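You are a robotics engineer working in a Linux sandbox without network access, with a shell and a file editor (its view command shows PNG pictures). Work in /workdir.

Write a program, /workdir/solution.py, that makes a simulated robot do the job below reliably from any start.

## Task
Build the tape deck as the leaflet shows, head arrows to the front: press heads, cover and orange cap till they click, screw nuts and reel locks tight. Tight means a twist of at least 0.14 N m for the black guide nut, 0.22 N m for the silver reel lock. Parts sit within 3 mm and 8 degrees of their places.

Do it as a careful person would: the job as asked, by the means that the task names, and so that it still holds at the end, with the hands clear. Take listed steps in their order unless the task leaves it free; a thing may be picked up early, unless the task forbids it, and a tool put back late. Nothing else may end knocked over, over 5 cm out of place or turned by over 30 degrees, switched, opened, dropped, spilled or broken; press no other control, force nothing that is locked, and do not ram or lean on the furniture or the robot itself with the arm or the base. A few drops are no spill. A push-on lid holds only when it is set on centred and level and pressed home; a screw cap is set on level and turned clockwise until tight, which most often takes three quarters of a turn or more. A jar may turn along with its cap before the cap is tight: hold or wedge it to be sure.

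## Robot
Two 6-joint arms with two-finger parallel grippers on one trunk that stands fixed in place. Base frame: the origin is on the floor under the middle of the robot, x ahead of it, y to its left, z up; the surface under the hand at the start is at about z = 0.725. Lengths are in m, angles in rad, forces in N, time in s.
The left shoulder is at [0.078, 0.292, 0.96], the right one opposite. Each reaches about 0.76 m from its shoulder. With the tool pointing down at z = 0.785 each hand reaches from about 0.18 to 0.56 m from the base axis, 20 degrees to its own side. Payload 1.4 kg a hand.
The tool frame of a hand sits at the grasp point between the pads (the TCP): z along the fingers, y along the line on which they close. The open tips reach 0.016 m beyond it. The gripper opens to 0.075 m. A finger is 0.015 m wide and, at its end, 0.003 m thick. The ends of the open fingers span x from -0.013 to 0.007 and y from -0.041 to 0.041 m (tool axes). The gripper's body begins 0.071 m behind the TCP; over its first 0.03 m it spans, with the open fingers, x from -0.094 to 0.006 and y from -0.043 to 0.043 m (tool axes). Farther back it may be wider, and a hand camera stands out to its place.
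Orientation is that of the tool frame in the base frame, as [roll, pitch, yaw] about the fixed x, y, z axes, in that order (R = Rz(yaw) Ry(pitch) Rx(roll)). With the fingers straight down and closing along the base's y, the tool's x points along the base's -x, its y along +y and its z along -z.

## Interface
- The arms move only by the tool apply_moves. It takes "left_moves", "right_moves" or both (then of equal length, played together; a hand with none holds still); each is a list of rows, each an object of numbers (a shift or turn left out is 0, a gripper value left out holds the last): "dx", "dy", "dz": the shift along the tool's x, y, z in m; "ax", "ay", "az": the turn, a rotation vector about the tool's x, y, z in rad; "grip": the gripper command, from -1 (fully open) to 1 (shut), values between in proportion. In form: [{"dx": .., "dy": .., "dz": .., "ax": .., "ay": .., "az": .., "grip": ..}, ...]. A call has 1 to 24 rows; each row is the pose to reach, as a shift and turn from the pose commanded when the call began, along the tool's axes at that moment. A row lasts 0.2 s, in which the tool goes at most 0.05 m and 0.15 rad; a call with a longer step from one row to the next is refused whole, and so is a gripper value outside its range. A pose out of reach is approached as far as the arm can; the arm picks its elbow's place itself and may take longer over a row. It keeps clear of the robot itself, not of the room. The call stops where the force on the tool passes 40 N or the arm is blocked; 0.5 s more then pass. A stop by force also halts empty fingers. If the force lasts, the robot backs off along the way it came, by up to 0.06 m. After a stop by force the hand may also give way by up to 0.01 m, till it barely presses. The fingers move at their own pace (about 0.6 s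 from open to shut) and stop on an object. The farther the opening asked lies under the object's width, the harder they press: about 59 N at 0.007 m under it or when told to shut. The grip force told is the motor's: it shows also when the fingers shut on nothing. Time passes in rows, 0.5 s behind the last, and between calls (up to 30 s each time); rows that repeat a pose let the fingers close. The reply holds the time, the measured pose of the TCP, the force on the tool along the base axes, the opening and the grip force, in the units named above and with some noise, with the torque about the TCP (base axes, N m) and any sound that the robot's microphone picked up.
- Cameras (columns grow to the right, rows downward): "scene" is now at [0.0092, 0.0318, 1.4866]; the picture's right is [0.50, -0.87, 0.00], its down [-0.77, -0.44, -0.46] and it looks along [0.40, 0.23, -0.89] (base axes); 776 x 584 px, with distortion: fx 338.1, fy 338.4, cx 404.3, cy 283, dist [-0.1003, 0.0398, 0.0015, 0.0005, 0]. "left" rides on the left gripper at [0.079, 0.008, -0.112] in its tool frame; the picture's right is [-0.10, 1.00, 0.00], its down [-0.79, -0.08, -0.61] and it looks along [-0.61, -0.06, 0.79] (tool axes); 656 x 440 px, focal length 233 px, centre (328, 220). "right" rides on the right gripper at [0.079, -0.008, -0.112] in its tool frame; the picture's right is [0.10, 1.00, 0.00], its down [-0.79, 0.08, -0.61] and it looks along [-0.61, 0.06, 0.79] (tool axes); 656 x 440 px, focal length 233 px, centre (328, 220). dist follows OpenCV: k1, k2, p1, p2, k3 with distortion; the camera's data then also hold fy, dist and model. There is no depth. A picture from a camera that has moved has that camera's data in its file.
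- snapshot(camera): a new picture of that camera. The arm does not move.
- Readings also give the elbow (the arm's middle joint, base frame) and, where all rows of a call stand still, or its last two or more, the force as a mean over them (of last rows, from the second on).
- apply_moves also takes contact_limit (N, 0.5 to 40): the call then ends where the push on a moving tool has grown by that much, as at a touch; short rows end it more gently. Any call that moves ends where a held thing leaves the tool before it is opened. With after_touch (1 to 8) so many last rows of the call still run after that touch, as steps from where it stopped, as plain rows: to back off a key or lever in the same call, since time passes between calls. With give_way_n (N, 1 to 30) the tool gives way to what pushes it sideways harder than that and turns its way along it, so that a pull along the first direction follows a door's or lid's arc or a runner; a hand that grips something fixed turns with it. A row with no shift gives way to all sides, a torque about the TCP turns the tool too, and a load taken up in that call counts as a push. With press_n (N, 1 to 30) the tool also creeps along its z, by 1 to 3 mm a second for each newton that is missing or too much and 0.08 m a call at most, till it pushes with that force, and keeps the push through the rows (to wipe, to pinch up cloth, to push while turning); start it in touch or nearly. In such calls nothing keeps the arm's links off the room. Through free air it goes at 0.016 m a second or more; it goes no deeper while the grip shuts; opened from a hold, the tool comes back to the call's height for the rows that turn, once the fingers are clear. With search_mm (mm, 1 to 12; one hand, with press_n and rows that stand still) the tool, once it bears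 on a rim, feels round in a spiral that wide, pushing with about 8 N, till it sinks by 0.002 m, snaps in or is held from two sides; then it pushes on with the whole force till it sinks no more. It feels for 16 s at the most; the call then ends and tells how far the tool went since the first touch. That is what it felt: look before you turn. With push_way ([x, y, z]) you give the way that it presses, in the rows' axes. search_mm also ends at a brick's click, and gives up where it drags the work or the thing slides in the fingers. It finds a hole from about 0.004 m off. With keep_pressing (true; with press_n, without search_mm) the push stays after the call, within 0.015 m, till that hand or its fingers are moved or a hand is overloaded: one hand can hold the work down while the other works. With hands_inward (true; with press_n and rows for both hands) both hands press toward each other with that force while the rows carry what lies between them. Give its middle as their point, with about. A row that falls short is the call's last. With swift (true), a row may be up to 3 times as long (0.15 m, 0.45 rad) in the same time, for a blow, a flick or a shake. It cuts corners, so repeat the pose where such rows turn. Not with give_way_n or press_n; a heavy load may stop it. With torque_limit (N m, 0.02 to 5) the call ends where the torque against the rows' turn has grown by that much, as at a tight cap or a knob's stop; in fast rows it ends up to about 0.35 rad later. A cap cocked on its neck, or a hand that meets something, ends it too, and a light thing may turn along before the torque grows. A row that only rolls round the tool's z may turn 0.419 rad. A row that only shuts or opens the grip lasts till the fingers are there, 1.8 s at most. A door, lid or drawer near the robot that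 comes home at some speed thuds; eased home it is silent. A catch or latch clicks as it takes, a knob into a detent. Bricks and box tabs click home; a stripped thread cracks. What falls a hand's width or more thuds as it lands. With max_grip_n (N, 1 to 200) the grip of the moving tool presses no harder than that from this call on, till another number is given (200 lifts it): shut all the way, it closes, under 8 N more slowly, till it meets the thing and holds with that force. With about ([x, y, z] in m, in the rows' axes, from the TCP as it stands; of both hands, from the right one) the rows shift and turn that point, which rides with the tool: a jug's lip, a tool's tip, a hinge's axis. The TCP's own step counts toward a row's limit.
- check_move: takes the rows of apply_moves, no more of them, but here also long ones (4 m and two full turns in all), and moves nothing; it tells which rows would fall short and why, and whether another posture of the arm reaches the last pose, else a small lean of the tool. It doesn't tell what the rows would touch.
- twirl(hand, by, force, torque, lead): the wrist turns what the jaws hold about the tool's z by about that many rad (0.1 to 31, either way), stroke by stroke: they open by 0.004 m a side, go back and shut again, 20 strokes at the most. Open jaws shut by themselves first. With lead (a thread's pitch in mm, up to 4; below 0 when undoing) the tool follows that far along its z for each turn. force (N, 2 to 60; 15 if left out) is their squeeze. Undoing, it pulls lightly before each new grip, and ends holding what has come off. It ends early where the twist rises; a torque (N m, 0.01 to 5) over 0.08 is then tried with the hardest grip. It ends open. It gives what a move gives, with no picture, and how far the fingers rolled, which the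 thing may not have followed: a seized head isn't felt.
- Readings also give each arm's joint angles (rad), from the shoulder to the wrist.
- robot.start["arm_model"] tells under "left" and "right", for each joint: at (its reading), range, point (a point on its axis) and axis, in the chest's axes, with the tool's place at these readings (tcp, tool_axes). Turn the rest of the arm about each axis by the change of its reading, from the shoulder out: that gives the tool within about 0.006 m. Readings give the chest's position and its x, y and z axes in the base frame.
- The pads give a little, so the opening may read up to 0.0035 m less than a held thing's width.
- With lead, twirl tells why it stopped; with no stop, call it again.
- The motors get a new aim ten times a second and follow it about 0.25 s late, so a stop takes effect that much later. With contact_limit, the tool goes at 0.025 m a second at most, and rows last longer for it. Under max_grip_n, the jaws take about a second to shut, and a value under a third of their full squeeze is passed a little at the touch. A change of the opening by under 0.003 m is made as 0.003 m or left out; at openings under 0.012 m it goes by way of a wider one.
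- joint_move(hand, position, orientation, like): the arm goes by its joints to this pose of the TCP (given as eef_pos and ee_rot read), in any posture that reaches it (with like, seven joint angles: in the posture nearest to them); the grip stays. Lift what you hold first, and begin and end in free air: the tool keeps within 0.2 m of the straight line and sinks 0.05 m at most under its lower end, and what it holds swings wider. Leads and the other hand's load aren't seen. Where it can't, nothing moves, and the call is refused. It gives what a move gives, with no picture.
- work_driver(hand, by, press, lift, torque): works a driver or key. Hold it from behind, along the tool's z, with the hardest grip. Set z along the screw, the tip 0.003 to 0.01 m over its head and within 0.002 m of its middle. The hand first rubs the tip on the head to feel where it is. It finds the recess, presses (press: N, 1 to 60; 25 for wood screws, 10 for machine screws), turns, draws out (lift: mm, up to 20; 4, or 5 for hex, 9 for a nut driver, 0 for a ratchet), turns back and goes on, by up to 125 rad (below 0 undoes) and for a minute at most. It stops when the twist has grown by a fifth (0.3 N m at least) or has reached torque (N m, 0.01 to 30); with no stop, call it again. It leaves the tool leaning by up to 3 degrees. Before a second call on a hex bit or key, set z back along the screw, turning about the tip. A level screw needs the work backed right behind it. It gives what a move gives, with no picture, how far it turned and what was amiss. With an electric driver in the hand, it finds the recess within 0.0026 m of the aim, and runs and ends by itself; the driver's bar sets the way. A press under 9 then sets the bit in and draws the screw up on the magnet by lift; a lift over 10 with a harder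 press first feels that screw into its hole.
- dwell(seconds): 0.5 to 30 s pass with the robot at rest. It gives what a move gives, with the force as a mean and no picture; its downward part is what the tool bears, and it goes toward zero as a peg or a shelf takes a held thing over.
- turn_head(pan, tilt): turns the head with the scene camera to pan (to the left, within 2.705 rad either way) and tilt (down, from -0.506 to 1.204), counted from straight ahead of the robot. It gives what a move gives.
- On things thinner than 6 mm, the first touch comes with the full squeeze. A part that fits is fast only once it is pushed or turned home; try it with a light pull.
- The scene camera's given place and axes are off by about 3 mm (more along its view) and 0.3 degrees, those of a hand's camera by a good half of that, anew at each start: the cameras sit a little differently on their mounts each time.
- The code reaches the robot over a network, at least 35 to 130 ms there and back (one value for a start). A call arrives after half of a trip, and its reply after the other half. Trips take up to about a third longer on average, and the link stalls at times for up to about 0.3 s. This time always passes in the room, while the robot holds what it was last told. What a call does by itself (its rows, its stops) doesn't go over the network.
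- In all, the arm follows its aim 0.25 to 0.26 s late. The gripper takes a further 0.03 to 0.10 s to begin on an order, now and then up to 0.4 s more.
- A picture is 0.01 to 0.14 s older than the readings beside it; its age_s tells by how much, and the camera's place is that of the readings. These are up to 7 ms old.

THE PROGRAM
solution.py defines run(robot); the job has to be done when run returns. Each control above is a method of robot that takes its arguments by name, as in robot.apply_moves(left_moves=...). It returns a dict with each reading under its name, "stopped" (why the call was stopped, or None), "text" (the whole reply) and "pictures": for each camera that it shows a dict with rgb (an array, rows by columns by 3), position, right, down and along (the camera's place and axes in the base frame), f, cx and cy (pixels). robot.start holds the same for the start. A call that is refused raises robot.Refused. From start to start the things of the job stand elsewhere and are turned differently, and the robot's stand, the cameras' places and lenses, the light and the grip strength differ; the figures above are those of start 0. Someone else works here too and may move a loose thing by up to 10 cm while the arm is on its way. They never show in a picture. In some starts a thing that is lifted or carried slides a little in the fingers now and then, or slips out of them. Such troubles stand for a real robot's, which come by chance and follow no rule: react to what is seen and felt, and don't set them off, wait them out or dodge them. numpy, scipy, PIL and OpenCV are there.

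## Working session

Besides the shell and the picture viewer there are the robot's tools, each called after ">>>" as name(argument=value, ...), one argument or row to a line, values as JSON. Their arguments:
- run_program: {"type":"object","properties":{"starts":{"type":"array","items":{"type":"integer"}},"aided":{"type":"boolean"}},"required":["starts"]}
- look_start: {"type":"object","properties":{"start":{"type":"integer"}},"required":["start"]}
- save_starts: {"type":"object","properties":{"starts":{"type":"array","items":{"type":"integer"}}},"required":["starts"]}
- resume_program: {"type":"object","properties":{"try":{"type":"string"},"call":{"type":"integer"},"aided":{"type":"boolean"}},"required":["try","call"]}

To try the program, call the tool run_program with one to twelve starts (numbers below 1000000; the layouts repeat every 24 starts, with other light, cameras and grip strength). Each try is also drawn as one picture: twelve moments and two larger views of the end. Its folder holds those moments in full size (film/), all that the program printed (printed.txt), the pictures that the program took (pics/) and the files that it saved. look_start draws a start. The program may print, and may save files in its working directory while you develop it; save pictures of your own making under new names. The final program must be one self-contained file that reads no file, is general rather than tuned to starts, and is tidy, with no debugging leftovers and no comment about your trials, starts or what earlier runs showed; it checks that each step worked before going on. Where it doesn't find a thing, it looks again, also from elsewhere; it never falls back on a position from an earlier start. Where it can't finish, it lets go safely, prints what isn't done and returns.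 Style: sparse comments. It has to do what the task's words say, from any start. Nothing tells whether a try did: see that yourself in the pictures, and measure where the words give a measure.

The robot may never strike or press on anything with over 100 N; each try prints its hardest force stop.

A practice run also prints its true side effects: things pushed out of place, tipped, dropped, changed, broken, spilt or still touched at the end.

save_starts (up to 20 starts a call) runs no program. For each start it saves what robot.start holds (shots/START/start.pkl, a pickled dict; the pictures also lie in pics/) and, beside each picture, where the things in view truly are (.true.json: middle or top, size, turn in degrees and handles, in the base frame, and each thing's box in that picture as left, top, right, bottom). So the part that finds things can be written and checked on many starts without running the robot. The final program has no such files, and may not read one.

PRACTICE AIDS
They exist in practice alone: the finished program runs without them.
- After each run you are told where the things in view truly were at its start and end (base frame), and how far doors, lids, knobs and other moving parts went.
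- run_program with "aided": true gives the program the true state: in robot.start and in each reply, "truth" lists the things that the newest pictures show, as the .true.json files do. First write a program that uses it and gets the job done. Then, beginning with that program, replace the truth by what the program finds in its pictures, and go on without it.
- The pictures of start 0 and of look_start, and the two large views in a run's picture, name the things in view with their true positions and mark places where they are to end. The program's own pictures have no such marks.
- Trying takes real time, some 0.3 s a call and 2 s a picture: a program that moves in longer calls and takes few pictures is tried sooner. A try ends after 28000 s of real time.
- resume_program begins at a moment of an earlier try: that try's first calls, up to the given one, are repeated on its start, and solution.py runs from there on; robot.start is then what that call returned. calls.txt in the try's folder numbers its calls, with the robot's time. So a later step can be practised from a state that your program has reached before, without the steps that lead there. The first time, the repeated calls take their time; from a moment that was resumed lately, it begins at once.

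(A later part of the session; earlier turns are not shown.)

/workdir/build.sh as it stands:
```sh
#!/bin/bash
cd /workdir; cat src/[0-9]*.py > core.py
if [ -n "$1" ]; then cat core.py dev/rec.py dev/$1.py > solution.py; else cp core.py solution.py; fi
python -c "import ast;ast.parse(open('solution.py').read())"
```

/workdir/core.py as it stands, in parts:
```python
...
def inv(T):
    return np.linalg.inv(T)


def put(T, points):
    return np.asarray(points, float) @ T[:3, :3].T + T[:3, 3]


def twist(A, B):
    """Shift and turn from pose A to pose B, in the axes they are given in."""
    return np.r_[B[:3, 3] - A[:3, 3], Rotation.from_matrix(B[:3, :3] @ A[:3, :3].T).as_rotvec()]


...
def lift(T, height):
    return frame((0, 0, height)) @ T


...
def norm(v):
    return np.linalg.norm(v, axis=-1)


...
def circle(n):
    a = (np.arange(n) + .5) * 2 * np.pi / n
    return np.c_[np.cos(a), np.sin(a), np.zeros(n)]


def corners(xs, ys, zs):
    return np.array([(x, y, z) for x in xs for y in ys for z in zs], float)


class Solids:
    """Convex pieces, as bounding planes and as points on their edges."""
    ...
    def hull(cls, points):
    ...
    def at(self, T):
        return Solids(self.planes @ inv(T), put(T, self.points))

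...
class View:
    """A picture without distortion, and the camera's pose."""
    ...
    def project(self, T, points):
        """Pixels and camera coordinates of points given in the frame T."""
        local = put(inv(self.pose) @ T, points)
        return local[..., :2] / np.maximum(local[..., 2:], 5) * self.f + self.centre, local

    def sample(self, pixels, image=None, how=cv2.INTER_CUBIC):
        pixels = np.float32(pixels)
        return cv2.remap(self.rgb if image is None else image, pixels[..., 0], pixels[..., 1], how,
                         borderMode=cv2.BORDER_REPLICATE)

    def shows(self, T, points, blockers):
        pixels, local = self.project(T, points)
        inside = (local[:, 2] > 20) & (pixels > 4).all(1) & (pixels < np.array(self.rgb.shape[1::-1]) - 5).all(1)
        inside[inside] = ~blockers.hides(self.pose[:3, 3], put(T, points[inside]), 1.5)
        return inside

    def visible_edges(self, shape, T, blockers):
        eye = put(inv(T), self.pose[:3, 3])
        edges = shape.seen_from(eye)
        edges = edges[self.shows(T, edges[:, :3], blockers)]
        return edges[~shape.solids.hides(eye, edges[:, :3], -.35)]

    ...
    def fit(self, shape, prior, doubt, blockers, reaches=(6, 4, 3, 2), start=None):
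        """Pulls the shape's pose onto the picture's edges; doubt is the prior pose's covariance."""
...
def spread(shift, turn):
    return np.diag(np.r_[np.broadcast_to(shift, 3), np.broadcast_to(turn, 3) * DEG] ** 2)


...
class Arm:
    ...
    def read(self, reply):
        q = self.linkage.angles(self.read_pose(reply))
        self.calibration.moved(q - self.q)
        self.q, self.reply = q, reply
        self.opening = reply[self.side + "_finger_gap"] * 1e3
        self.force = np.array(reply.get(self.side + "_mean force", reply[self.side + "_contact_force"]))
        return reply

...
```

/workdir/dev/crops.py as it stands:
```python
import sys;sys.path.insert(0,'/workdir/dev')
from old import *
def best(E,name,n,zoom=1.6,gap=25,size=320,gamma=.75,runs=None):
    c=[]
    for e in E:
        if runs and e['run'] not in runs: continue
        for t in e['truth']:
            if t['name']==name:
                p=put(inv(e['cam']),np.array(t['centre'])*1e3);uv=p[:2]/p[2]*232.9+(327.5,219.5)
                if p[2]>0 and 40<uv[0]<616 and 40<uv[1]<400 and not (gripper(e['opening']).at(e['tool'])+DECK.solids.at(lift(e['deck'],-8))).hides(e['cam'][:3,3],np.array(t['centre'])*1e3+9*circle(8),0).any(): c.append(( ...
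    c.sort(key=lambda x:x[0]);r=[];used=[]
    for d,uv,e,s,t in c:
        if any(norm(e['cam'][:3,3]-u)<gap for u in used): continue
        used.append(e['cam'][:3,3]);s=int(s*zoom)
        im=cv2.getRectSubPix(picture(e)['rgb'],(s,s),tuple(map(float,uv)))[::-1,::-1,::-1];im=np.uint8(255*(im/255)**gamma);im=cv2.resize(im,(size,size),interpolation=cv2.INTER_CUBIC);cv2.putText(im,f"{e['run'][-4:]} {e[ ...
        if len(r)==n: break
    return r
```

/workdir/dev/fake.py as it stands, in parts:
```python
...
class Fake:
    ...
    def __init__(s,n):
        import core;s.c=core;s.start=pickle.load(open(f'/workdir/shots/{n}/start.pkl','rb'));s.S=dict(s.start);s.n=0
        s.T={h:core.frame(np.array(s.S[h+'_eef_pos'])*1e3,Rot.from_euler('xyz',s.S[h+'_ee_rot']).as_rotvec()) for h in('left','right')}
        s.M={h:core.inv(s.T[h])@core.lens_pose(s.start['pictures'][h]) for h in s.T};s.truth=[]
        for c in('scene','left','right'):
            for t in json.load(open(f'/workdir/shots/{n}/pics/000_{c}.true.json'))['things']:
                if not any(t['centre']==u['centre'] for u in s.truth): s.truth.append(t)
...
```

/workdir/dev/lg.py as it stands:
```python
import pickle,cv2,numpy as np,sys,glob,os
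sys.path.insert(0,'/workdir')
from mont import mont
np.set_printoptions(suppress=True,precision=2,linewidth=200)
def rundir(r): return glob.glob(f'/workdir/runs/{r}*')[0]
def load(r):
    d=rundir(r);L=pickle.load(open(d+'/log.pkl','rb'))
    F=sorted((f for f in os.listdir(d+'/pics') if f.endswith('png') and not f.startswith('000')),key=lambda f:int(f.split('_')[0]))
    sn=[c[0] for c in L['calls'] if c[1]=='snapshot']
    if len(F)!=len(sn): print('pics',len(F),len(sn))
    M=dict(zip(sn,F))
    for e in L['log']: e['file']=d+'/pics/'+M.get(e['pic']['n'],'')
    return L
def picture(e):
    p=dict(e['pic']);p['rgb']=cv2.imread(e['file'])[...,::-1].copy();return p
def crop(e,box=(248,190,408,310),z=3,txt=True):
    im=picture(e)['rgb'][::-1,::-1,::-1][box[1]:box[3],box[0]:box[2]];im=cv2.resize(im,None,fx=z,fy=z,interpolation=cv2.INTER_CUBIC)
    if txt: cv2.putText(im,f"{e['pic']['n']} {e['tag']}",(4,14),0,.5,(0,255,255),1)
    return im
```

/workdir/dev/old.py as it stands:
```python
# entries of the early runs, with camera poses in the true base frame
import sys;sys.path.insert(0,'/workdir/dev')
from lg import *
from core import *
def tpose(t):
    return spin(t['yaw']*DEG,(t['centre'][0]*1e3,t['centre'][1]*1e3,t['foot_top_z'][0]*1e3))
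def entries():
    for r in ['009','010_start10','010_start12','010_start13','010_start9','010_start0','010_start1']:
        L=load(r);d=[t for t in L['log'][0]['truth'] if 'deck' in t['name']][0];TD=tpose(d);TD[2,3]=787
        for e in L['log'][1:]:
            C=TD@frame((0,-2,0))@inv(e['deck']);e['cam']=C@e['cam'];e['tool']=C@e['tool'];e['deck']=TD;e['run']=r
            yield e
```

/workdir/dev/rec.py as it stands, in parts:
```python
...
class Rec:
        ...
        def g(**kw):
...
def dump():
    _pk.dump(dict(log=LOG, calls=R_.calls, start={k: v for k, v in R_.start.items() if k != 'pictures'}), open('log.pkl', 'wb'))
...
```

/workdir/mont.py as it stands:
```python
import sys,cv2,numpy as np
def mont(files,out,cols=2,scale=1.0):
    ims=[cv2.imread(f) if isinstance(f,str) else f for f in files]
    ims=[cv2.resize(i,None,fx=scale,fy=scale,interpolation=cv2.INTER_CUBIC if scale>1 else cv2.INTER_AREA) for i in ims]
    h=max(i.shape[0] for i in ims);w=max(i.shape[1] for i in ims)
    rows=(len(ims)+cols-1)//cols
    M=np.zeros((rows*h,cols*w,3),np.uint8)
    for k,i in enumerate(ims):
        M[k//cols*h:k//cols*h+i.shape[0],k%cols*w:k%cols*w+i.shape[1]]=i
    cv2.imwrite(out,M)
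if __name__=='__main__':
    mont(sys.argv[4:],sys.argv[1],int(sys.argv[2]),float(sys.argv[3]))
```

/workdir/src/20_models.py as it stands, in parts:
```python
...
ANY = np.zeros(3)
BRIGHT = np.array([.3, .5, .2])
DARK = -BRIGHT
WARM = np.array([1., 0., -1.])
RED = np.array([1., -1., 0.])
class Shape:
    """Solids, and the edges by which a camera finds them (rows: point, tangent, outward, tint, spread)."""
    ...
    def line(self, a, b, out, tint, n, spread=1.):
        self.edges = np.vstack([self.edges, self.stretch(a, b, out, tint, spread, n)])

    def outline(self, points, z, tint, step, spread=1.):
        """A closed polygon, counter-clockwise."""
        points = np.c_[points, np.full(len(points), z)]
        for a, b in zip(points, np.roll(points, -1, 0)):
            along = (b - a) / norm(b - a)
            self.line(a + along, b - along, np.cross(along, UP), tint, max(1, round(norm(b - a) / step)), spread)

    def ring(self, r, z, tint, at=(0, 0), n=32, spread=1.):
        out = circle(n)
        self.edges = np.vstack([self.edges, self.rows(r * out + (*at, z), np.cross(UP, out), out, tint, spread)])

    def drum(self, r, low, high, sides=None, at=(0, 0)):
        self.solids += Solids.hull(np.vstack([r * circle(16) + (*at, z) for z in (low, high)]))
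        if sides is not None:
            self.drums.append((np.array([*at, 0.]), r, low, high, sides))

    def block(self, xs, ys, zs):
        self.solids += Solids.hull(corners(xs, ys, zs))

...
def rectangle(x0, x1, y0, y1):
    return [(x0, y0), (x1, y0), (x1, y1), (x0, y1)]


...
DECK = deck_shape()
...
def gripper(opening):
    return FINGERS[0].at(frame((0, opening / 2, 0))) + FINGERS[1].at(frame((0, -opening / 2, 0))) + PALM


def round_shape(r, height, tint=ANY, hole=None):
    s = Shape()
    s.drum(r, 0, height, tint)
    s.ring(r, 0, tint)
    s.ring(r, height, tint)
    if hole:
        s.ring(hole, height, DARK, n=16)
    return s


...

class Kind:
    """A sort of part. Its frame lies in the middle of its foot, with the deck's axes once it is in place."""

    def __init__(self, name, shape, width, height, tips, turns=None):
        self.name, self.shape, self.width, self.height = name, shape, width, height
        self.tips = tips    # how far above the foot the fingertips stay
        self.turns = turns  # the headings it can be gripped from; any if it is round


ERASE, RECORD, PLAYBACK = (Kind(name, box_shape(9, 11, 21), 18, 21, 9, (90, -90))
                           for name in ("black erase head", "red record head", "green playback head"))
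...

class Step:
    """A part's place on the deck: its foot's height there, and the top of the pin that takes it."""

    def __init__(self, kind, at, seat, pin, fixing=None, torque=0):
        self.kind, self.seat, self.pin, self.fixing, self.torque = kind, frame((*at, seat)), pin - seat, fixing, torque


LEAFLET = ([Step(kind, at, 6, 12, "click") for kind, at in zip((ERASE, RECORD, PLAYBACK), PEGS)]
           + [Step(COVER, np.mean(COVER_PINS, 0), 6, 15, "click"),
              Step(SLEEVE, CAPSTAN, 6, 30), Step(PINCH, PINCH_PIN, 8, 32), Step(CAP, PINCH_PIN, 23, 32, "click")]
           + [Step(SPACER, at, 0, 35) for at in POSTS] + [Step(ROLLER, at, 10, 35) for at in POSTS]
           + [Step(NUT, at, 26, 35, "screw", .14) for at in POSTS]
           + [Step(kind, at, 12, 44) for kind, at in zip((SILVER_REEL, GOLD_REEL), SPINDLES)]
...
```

View /workdir/v/a.png

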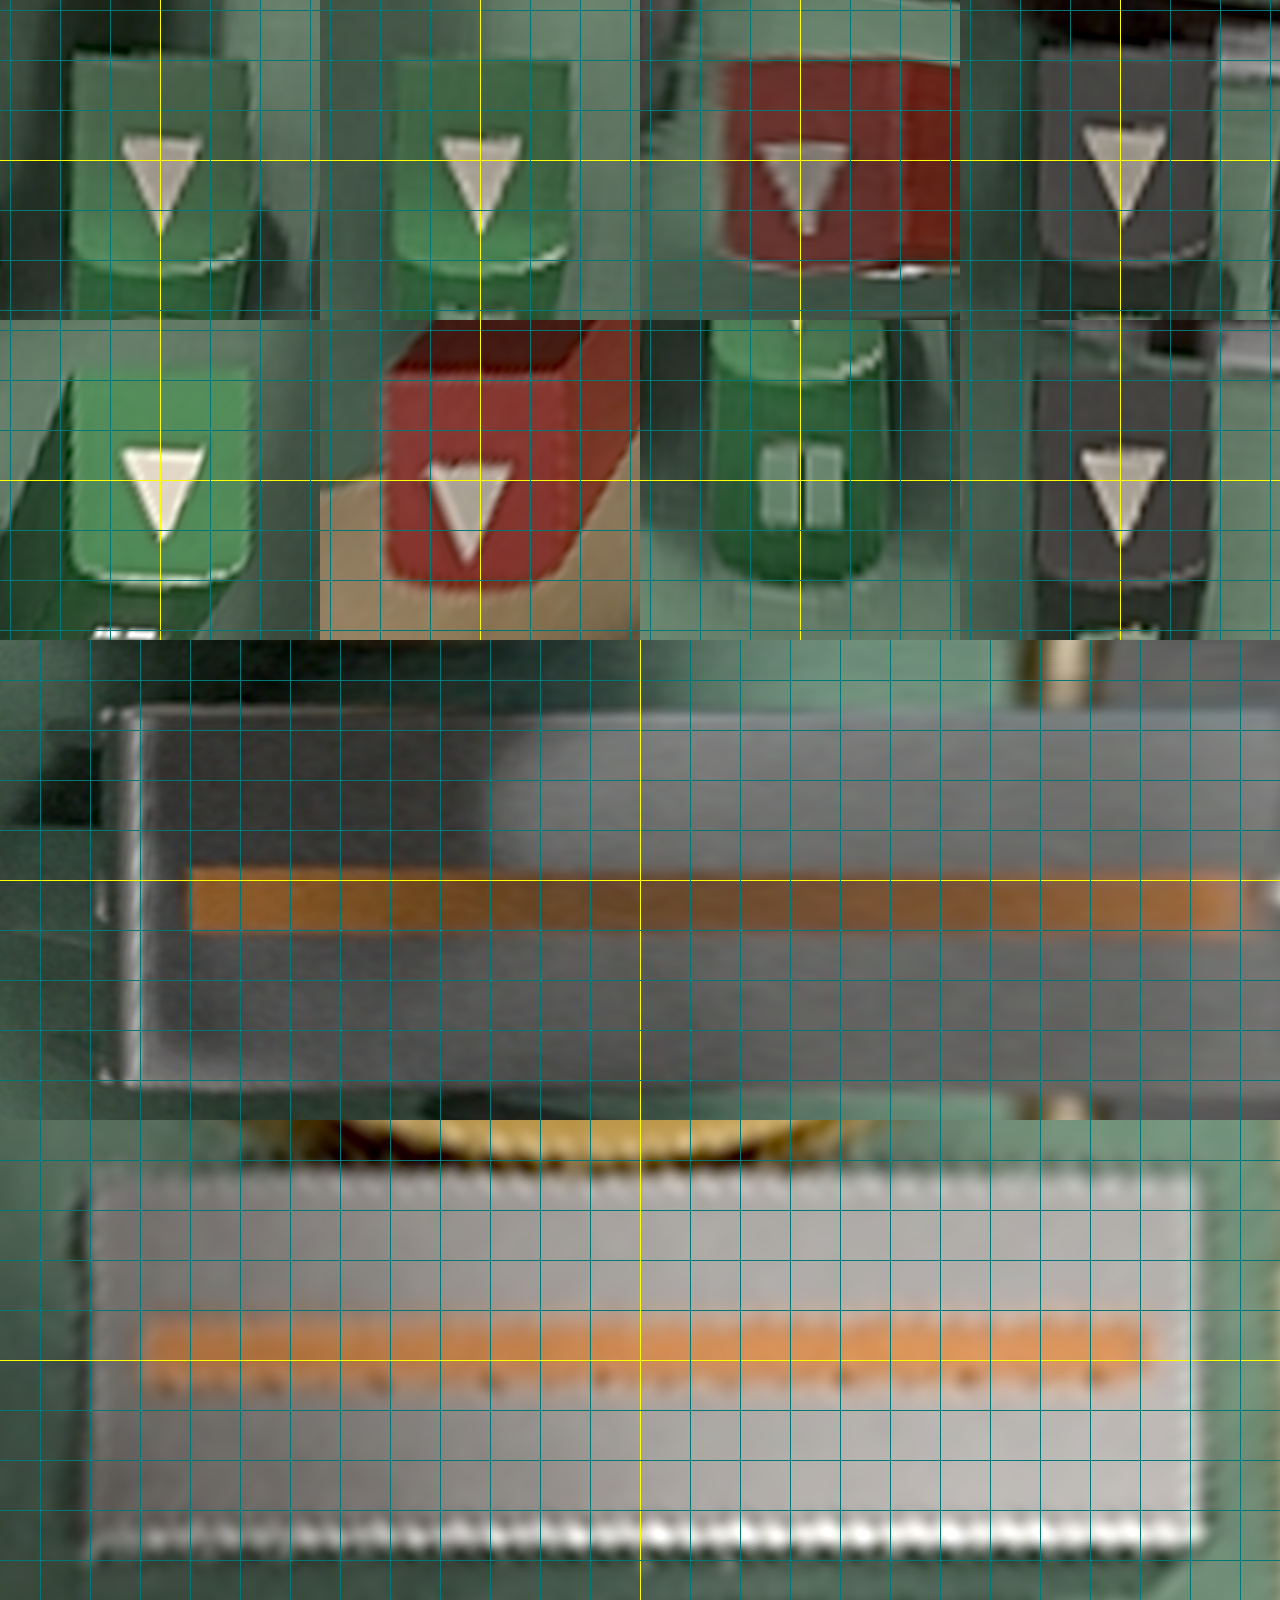

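```bash
cd /workdir && python - <<'E'
s=open('src/20_models.py').read()
a=s.index("def round_shape");b=s.index("class Kind:")
new='''def head_shape(tint):
    s = Shape()
    plan = [(8.9, 10.7), (-8.9, 10.7), (-8.9, -8), (-5, -10.1), (0, -10.7), (5, -10.1), (8.9, -8)]
    s.solids += Solids.hull([(x, y, z) for x, y in plan for z in (0, 20.8)])
    for z in (0, 20.8):
        s.outline(plan, z, tint, 3, 1.5)
    for x, y in plan[:3] + plan[-1:]:
        s.line((x, y, 2), (x, y, 19), (np.sign(x), np.sign(y), 0), tint, 5, 1.5)
    s.outline([(4.3, 2.7), (-4.3, 2.7), (0, -7.3)], 21, BRIGHT, 1.6, .7)
    return s


def cover_shape():
    s = Shape()
    s.block((-56, 56), (-19, 19), (20, 28))
    s.outline(rectangle(-56, 56, -19, 19), 28, ANY, 5, 1.8)
    s.outline(rectangle(-50, 50, -3, 3), 28, WARM, 4)
    for x in (-1, 1):
        s.line((50 * x, -2, 28), (50 * x, 2, 28), (x, 0, 0), WARM, 4)
        s.drum(5, 0, 20, ANY, (49 * x, 0))
    return s


def round_shape(r, height, tint=ANY, rings=()):
    s = Shape()
    s.drum(r, 0, height, tint)
    s.ring(r, 0, tint, spread=1.5)
    s.ring(r, height, tint)
    for radius, colour in rings:
        for z in (0, height):
            s.ring(radius, z, colour, n=16)
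    return s


def roller_shape():
    s = Shape()
    s.drum(10, 2, 14)
    for inner, outer in ((2, 0), (14, 16)):
        s.drum(13, *sorted((inner, outer)))
        s.ring(13, outer, ANY)
        s.ring(13, inner, ANY, spread=1.5)
        s.ring(3.7, outer, DARK, n=16)
    return s


def reel_shape():
    s = Shape()
    s.drum(63.5, 0, 10)
    s.ring(63.5, 10, ANY, n=80)
    s.drum(18, 10, 22, DARK)
    s.ring(18, 10, DARK)
    s.ring(18, 22, ANY)
    s.ring(4.3, 22, DARK, n=16)
    return s


'''
s=s[:a]+new+s[b:]
a=s.index("ERASE, RECORD, PLAYBACK =");b=s.index("class Step:")
s=s[:a]+'''ERASE = Kind("black erase head", head_shape(ANY), 18, 21, 9, (90, -90))
RECORD = Kind("red record head", head_shape(ANY), 18, 21, 9, (90, -90))
PLAYBACK = Kind("green playback head", head_shape(ANY), 18, 21, 9, (90, -90))
COVER = Kind("head cover", cover_shape(), 38, 28, 15, (0, 180))
SLEEVE = Kind("capstan sleeve", round_shape(6.1, 22, ANY, [(3.4, ANY)]), 12, 22, 8)
PINCH = Kind("rubber pinch roller", round_shape(14, 14, ANY, [(7, WARM), (3.4, DARK)]), 28, 14, 3)
CAP = Kind("orange roller cap", round_shape(10, 12, RED), 20, 12, 3)
SPACER = Kind("brass spacer", round_shape(7, 10, ANY, [(3.4, DARK)]), 14, 10, 2)
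ROLLER = Kind("guide roller", roller_shape(), 26, 16, 1.5)
NUT = Kind("black guide nut", round_shape(13, 13, DARK), 26, 13, 3)
SILVER_REEL, GOLD_REEL = (Kind(name, reel_shape(), 36, 22, 12.5) for name in ("full silver reel", "empty gold reel"))
LOCK = Kind("silver reel lock", round_shape(16, 14), 32, 14, 3)


'''+s[b:]
open('src/20_models.py','w').write(s)
E
./build.sh exp2
cat > /tmp/a.py <<'E'
import sys;sys.path.insert(0,'/workdir/dev')
from crops import *
E=pickle.load(open('/tmp/E.pkl','rb'))
K={s.kind.name:s.kind for s in LEAFLET}
out=[]
for name in sys.argv[1:]:
  k=[K[n] for n in K if name in n][0];c=[]
  for e in E:
    if e['hits']<80 or e['share']<.7 or e['run'] not in('009','010_start12','010_start9'): continue
    for t in e['truth']:
        if t['name']==k.name and t['tilt']<2:
            p=put(inv(e['cam']),np.array(t['centre'])*1e3)
            if p[2]>0 and abs(p[1]/p[2])<.75 and abs(p[0]/p[2])<1.1 and norm(p)<(260 if 'reel'==name else 215): c.append((norm(p),e,t))
  c.sort(key=lambda x:x[0]);used=[];prof=[]
  for d,e,t in c:
    if any(norm(e['cam'][:3,3]-u)<20 for u in used): continue
    v=View(picture(e),e['cam']);B=gripper(e['opening']).at(e['tool'])+DECK.solids.at(lift(e['deck'],-3));T=tpose(t)
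    if not v.shows(T,circle(8)*k.width*.4+(0,0,k.height),B).all(): continue
    f=v.fit(k.shape,T,spread((2,2,1),.3),B,(5,3,2,2));used.append(e['cam'][:3,3])
    uv,loc=v.project(f.pose,[0,0,k.height/2]);s=int(max(t['size'])*1e3/loc[2]*232.9*1.5);z=220/s
    im=cv2.warpAffine(picture(e)['rgb'][...,::-1],np.array([[-z,0,110+z*uv[0]],[0,-z,110+z*uv[1]]]),(220,220),flags=cv2.INTER_CUBIC);im=np.uint8(255*(im/255)**.7)
    for p in v.project(f.pose,v.visible_edges(k.shape,f.pose,B)[:,:3])[0]: cv2.circle(im,tuple(np.int32((110-z*(p-uv))*16)),16,(0,255,255),-1,cv2.LINE_AA,4)
    cv2.putText(im,f"{e['pic']['n']} {f.share:.2f} {twist(T,f.pose)[:3].round(1)}",(2,10),0,.4,(255,255,255));prof.append(im)
    if len(prof)==6: break
  out+=prof+[np.zeros((220,220,3),np.uint8)]*(6-len(prof))
mont(out,'v/a.png',6)
E
python /tmp/a.py erase sleeve pinch spacer 'guide roller' nut lock 'gold' 'silver reel'
```

```text
(no output)
```

View /workdir/v/a.png

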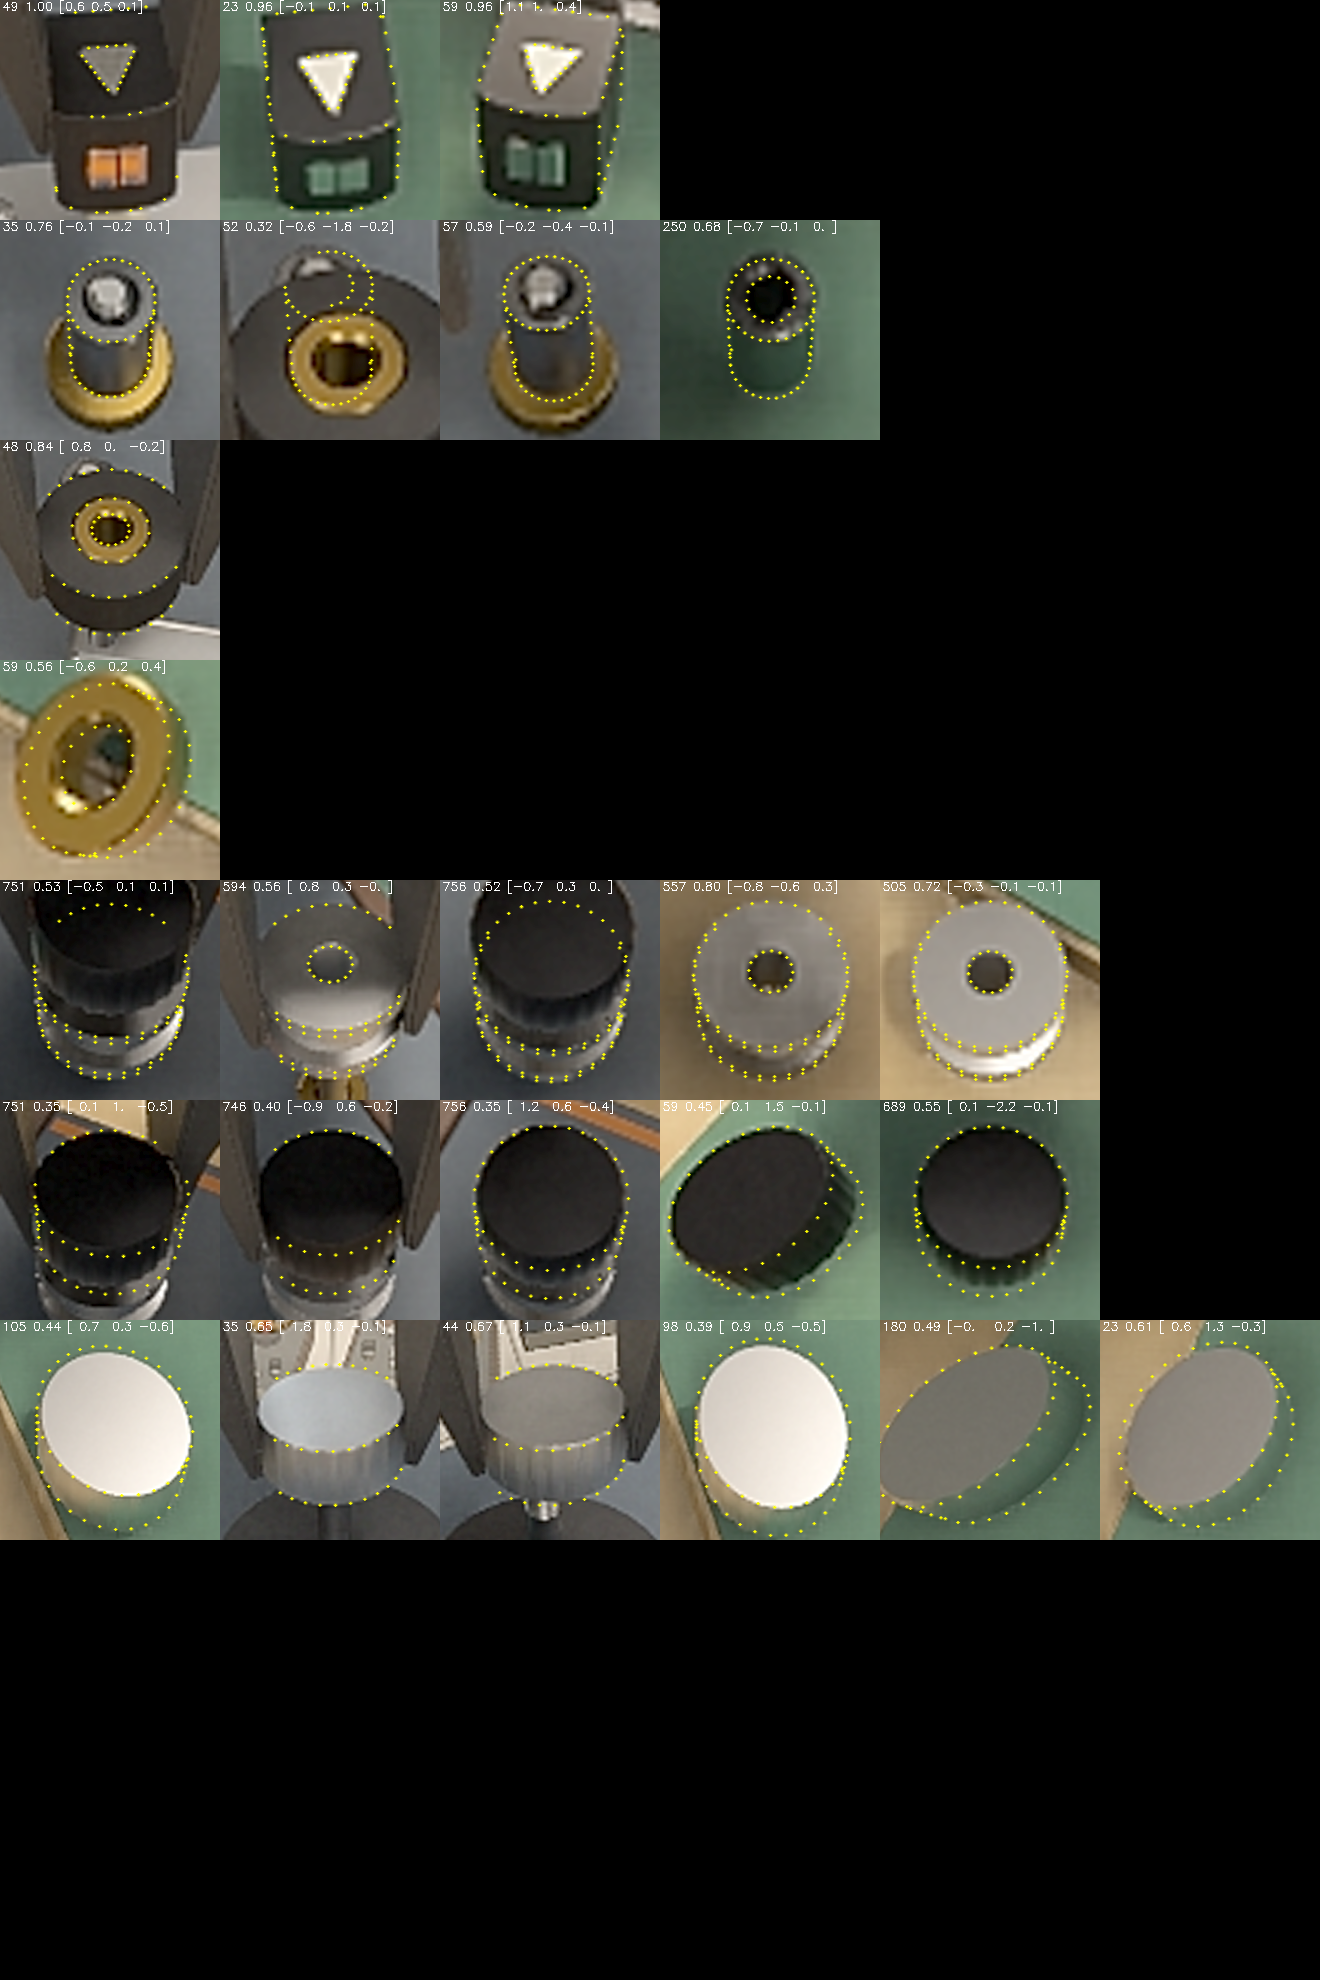

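```bash
cd /workdir && cat > /tmp/a.py <<'E'
import sys;sys.path.insert(0,'/workdir/dev')
from crops import *
E=pickle.load(open('/tmp/E.pkl','rb'))
K={s.kind.name:s.kind for s in LEAFLET}
ring=lambda r,z:r*circle(10)+(0,0,z)
F={'black erase head':[('erase',corners((-6,0,6),(6,8),[21])),('white',corners((-1,0,1),(0,-1),[21]))],'red record head':[('red',corners((-6,0,6),(6,8),[21])),('white',corners((-1,0,1),(0,-1),[21]))],
'green playback head':[('ghead',corners((-6,0,6),(6,8),[21])),('white',corners((-1,0,1),(0,-1),[21]))],'head cover':[('stripe',corners((-30,0,30),(0,),[28])),('cover',corners((-30,0,30),(-11,11),[28]))],
'capstan sleeve':[('sleeve',ring(4.7,22))],'rubber pinch roller':[('rubber',ring(10.5,14)),('bush',ring(5.2,14))],'brass spacer':[('spacer',ring(5.2,10))],'guide roller':[('roller',ring(8,16))],'black guide nut':[('nut',ring(7,13))],
'silver reel lock':[('lock',ring(9,14))],'full silver reel':[('hub',ring(11,22)),('sreel',ring(58,10))],'empty gold reel':[('hub',ring(11,22)),('greel',ring(58,10))]}
D={};W={}
for e in E:
    if e['tag'] not in('deck','survey','above','after','end') or e['hits']<60: continue
    v=View(picture(e),e['cam']);G=gripper(e['opening']).at(e['tool']);B=G+DECK.solids.at(lift(e['deck'],-3))
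    def add(n,T,P,B):
        ok=v.shows(T,P,B)
        if ok.mean()>.5: D.setdefault(n,[]).append((e['run'],np.median(v.sample(v.project(T,P[ok])[0][None])[0],0)))
    for P in corners((-140,0,140),(-20,100,10),[0]): add('deck',e['deck'],P+circle(6)*4,G)
    for P in corners((-210,210),(-110,-85,-30),[-50]): add('board',e['deck'],P+circle(6)*4,B)
    for P in corners((-300,-100,100,300),(-180,-230),[-62]): add('wood',e['deck'],P+circle(6)*4,B)
    for t in e['truth']:
        if t['name'] in F and t['tilt']<2 and t['foot_top_z'][0]<.74:
            T=tpose(t)
            if norm(T[:3,3]-e['cam'][:3,3])>340: continue
            f=v.fit(K[t['name']].shape,T,spread((2,2,1),.3),B,(4,2))
            for n,P in F[t['name']]: add(n,f.pose,P,B)
for r in sorted({e['run'] for e in E}): W[r]=np.median([c for a,c in D['deck'] if a==r],0);print(r,W[r],np.median([c for a,c in D['board'] if a==r],0),np.median([c for a,c in D['wood'] if a==r],0))
ref=np.mean(list(W.values()),0);print(ref)
im=np.full((900,1300,3),255,np.uint8);rng=np.random.default_rng(3)
for n,L in D.items():
    c=np.array([c*ref/W[r] for r,c in L]);l=np.log(c+12);f=np.c_[l[:,0]-l[:,1],l[:,1]-l[:,2],l.mean(1)]
    print(f'{n:8s}',len(L),*[np.percentile(f[:,i],[3,50,97]) for i in range(3)])
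E
python /tmp/a.py
```

```text
009 [85.01 89.59 91.8 ] [ 78.8  107.93  83.52] [202.29 166.28 113.59]
010_start0 [ 96.65 104.2  112.84] [ 81.42 114.79  94.93] [216.84 182.68 133.04]
010_start1 [90.01 88.49 87.47] [70.91 90.43 68.54] [214.07 166.17 112.51]
010_start10 [77.03 85.6  89.62] [62.43 89.55 71.78] [192.82 164.8  112.93]
010_start12 [84.5  88.69 92.19] [ 72.92 101.56  75.25] [199.12 167.97 114.12]
010_start13 [90.01 88.49 87.47] [70.91 90.43 68.54] [214.07 166.17 112.51]
010_start9 [85.73 92.16 95.63] [ 80.23 110.66  86.27] [215.22 179.56 123.67]
[86.99 91.03 93.86]
deck     497 [-0.06 -0.04  0.02] [-0.05 -0.03  0.03] [4.25 4.63 4.85]
board    202 [-0.31 -0.28 -0.23] [0.2  0.22 0.26] [4.13 4.58 4.79]
wood     156 [0.15 0.19 0.21] [0.28 0.35 0.42] [4.89 5.15 5.3 ]
ghead    23 [-0.68 -0.63 -0.53] [0.48 0.54 0.57] [4.25 4.42 4.69]
white    41 [0.03 0.07 0.09] [0.08 0.09 0.11] [5.22 5.34 5.55]
sleeve   13 [0.   0.02 0.06] [-0.    0.06  0.09] [3.92 4.45 5.64]
roller   21 [-0.06  0.05  0.07] [-0.02  0.06  0.09] [4.62 5.25 5.6 ]
spacer   6 [0.02 0.28 0.31] [0.06 0.79 0.92] [4.2  4.48 5.55]
nut      23 [0.02 0.06 0.08] [-0.01  0.02  0.08] [3.14 3.58 4.11]
lock     27 [0.02 0.05 0.07] [0.02 0.08 0.11] [4.52 4.84 5.48]
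erase    9 [0.03 0.07 0.09] [0.05 0.1  0.11] [3.79 3.89 4.55]
red      9 [1.07 1.11 1.15] [0.11 0.14 0.2 ] [4.06 4.25 4.46]
hub      4 [0.03 0.05 0.05] [0.02 0.05 0.07] [3.73 4.11 4.32]
sreel    4 [0.04 0.05 0.06] [0.04 0.06 0.08] [4.62 4.98 5.  ]
rubber   10 [0.03 0.05 0.1 ] [0.05 0.08 0.14] [3.81 3.96 4.13]
bush     10 [0.17 0.22 0.25] [0.49 0.57 0.7 ] [4.52 4.84 5.13]
```

```bash
cd /workdir && sed -i "s#def rundir(r): .*#def rundir(r): return sorted(glob.glob(f'/workdir/runs/{r}*'),key=len)[0]#" dev/lg.py && cat > /tmp/a.py <<'E'
import sys;sys.path.insert(0,'/workdir/dev')
from crops import *
pickle.dump(list(entries()),open('/tmp/E.pkl','wb'))
def ortho(p,z=737):
    v=View(p);g=np.stack(np.meshgrid(np.arange(800,-250,-1.),np.arange(850,150,-1.)),-1);g=np.dstack([g[...,1],g[...,0],np.full(g.shape[:2],z)])
    im=np.uint8(np.clip(v.sample(v.project(np.eye(4),g)[0]),0,255))[...,::-1].copy()
    for x in range(200,850,100): cv2.putText(im,str(x),(0,850-x),0,.6,(0,0,255),2);cv2.line(im,(0,850-x),(1050,850-x),(0,0,255),1)
    for y in range(-200,800,100): cv2.putText(im,str(y),(800-y,695),0,.6,(0,0,255),2)
    return im
o=[ortho(picture(load(r)['log'][0])) for r in('010_start12','010_start9')]
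for n in(23,11,22,3): o.append(ortho(pickle.load(open(f'shots/{n}/start.pkl','rb'))['pictures']['scene']))
mont(o,'v/a.png',2,.7)
E
python /tmp/a.py
```

```text
(no output)
```

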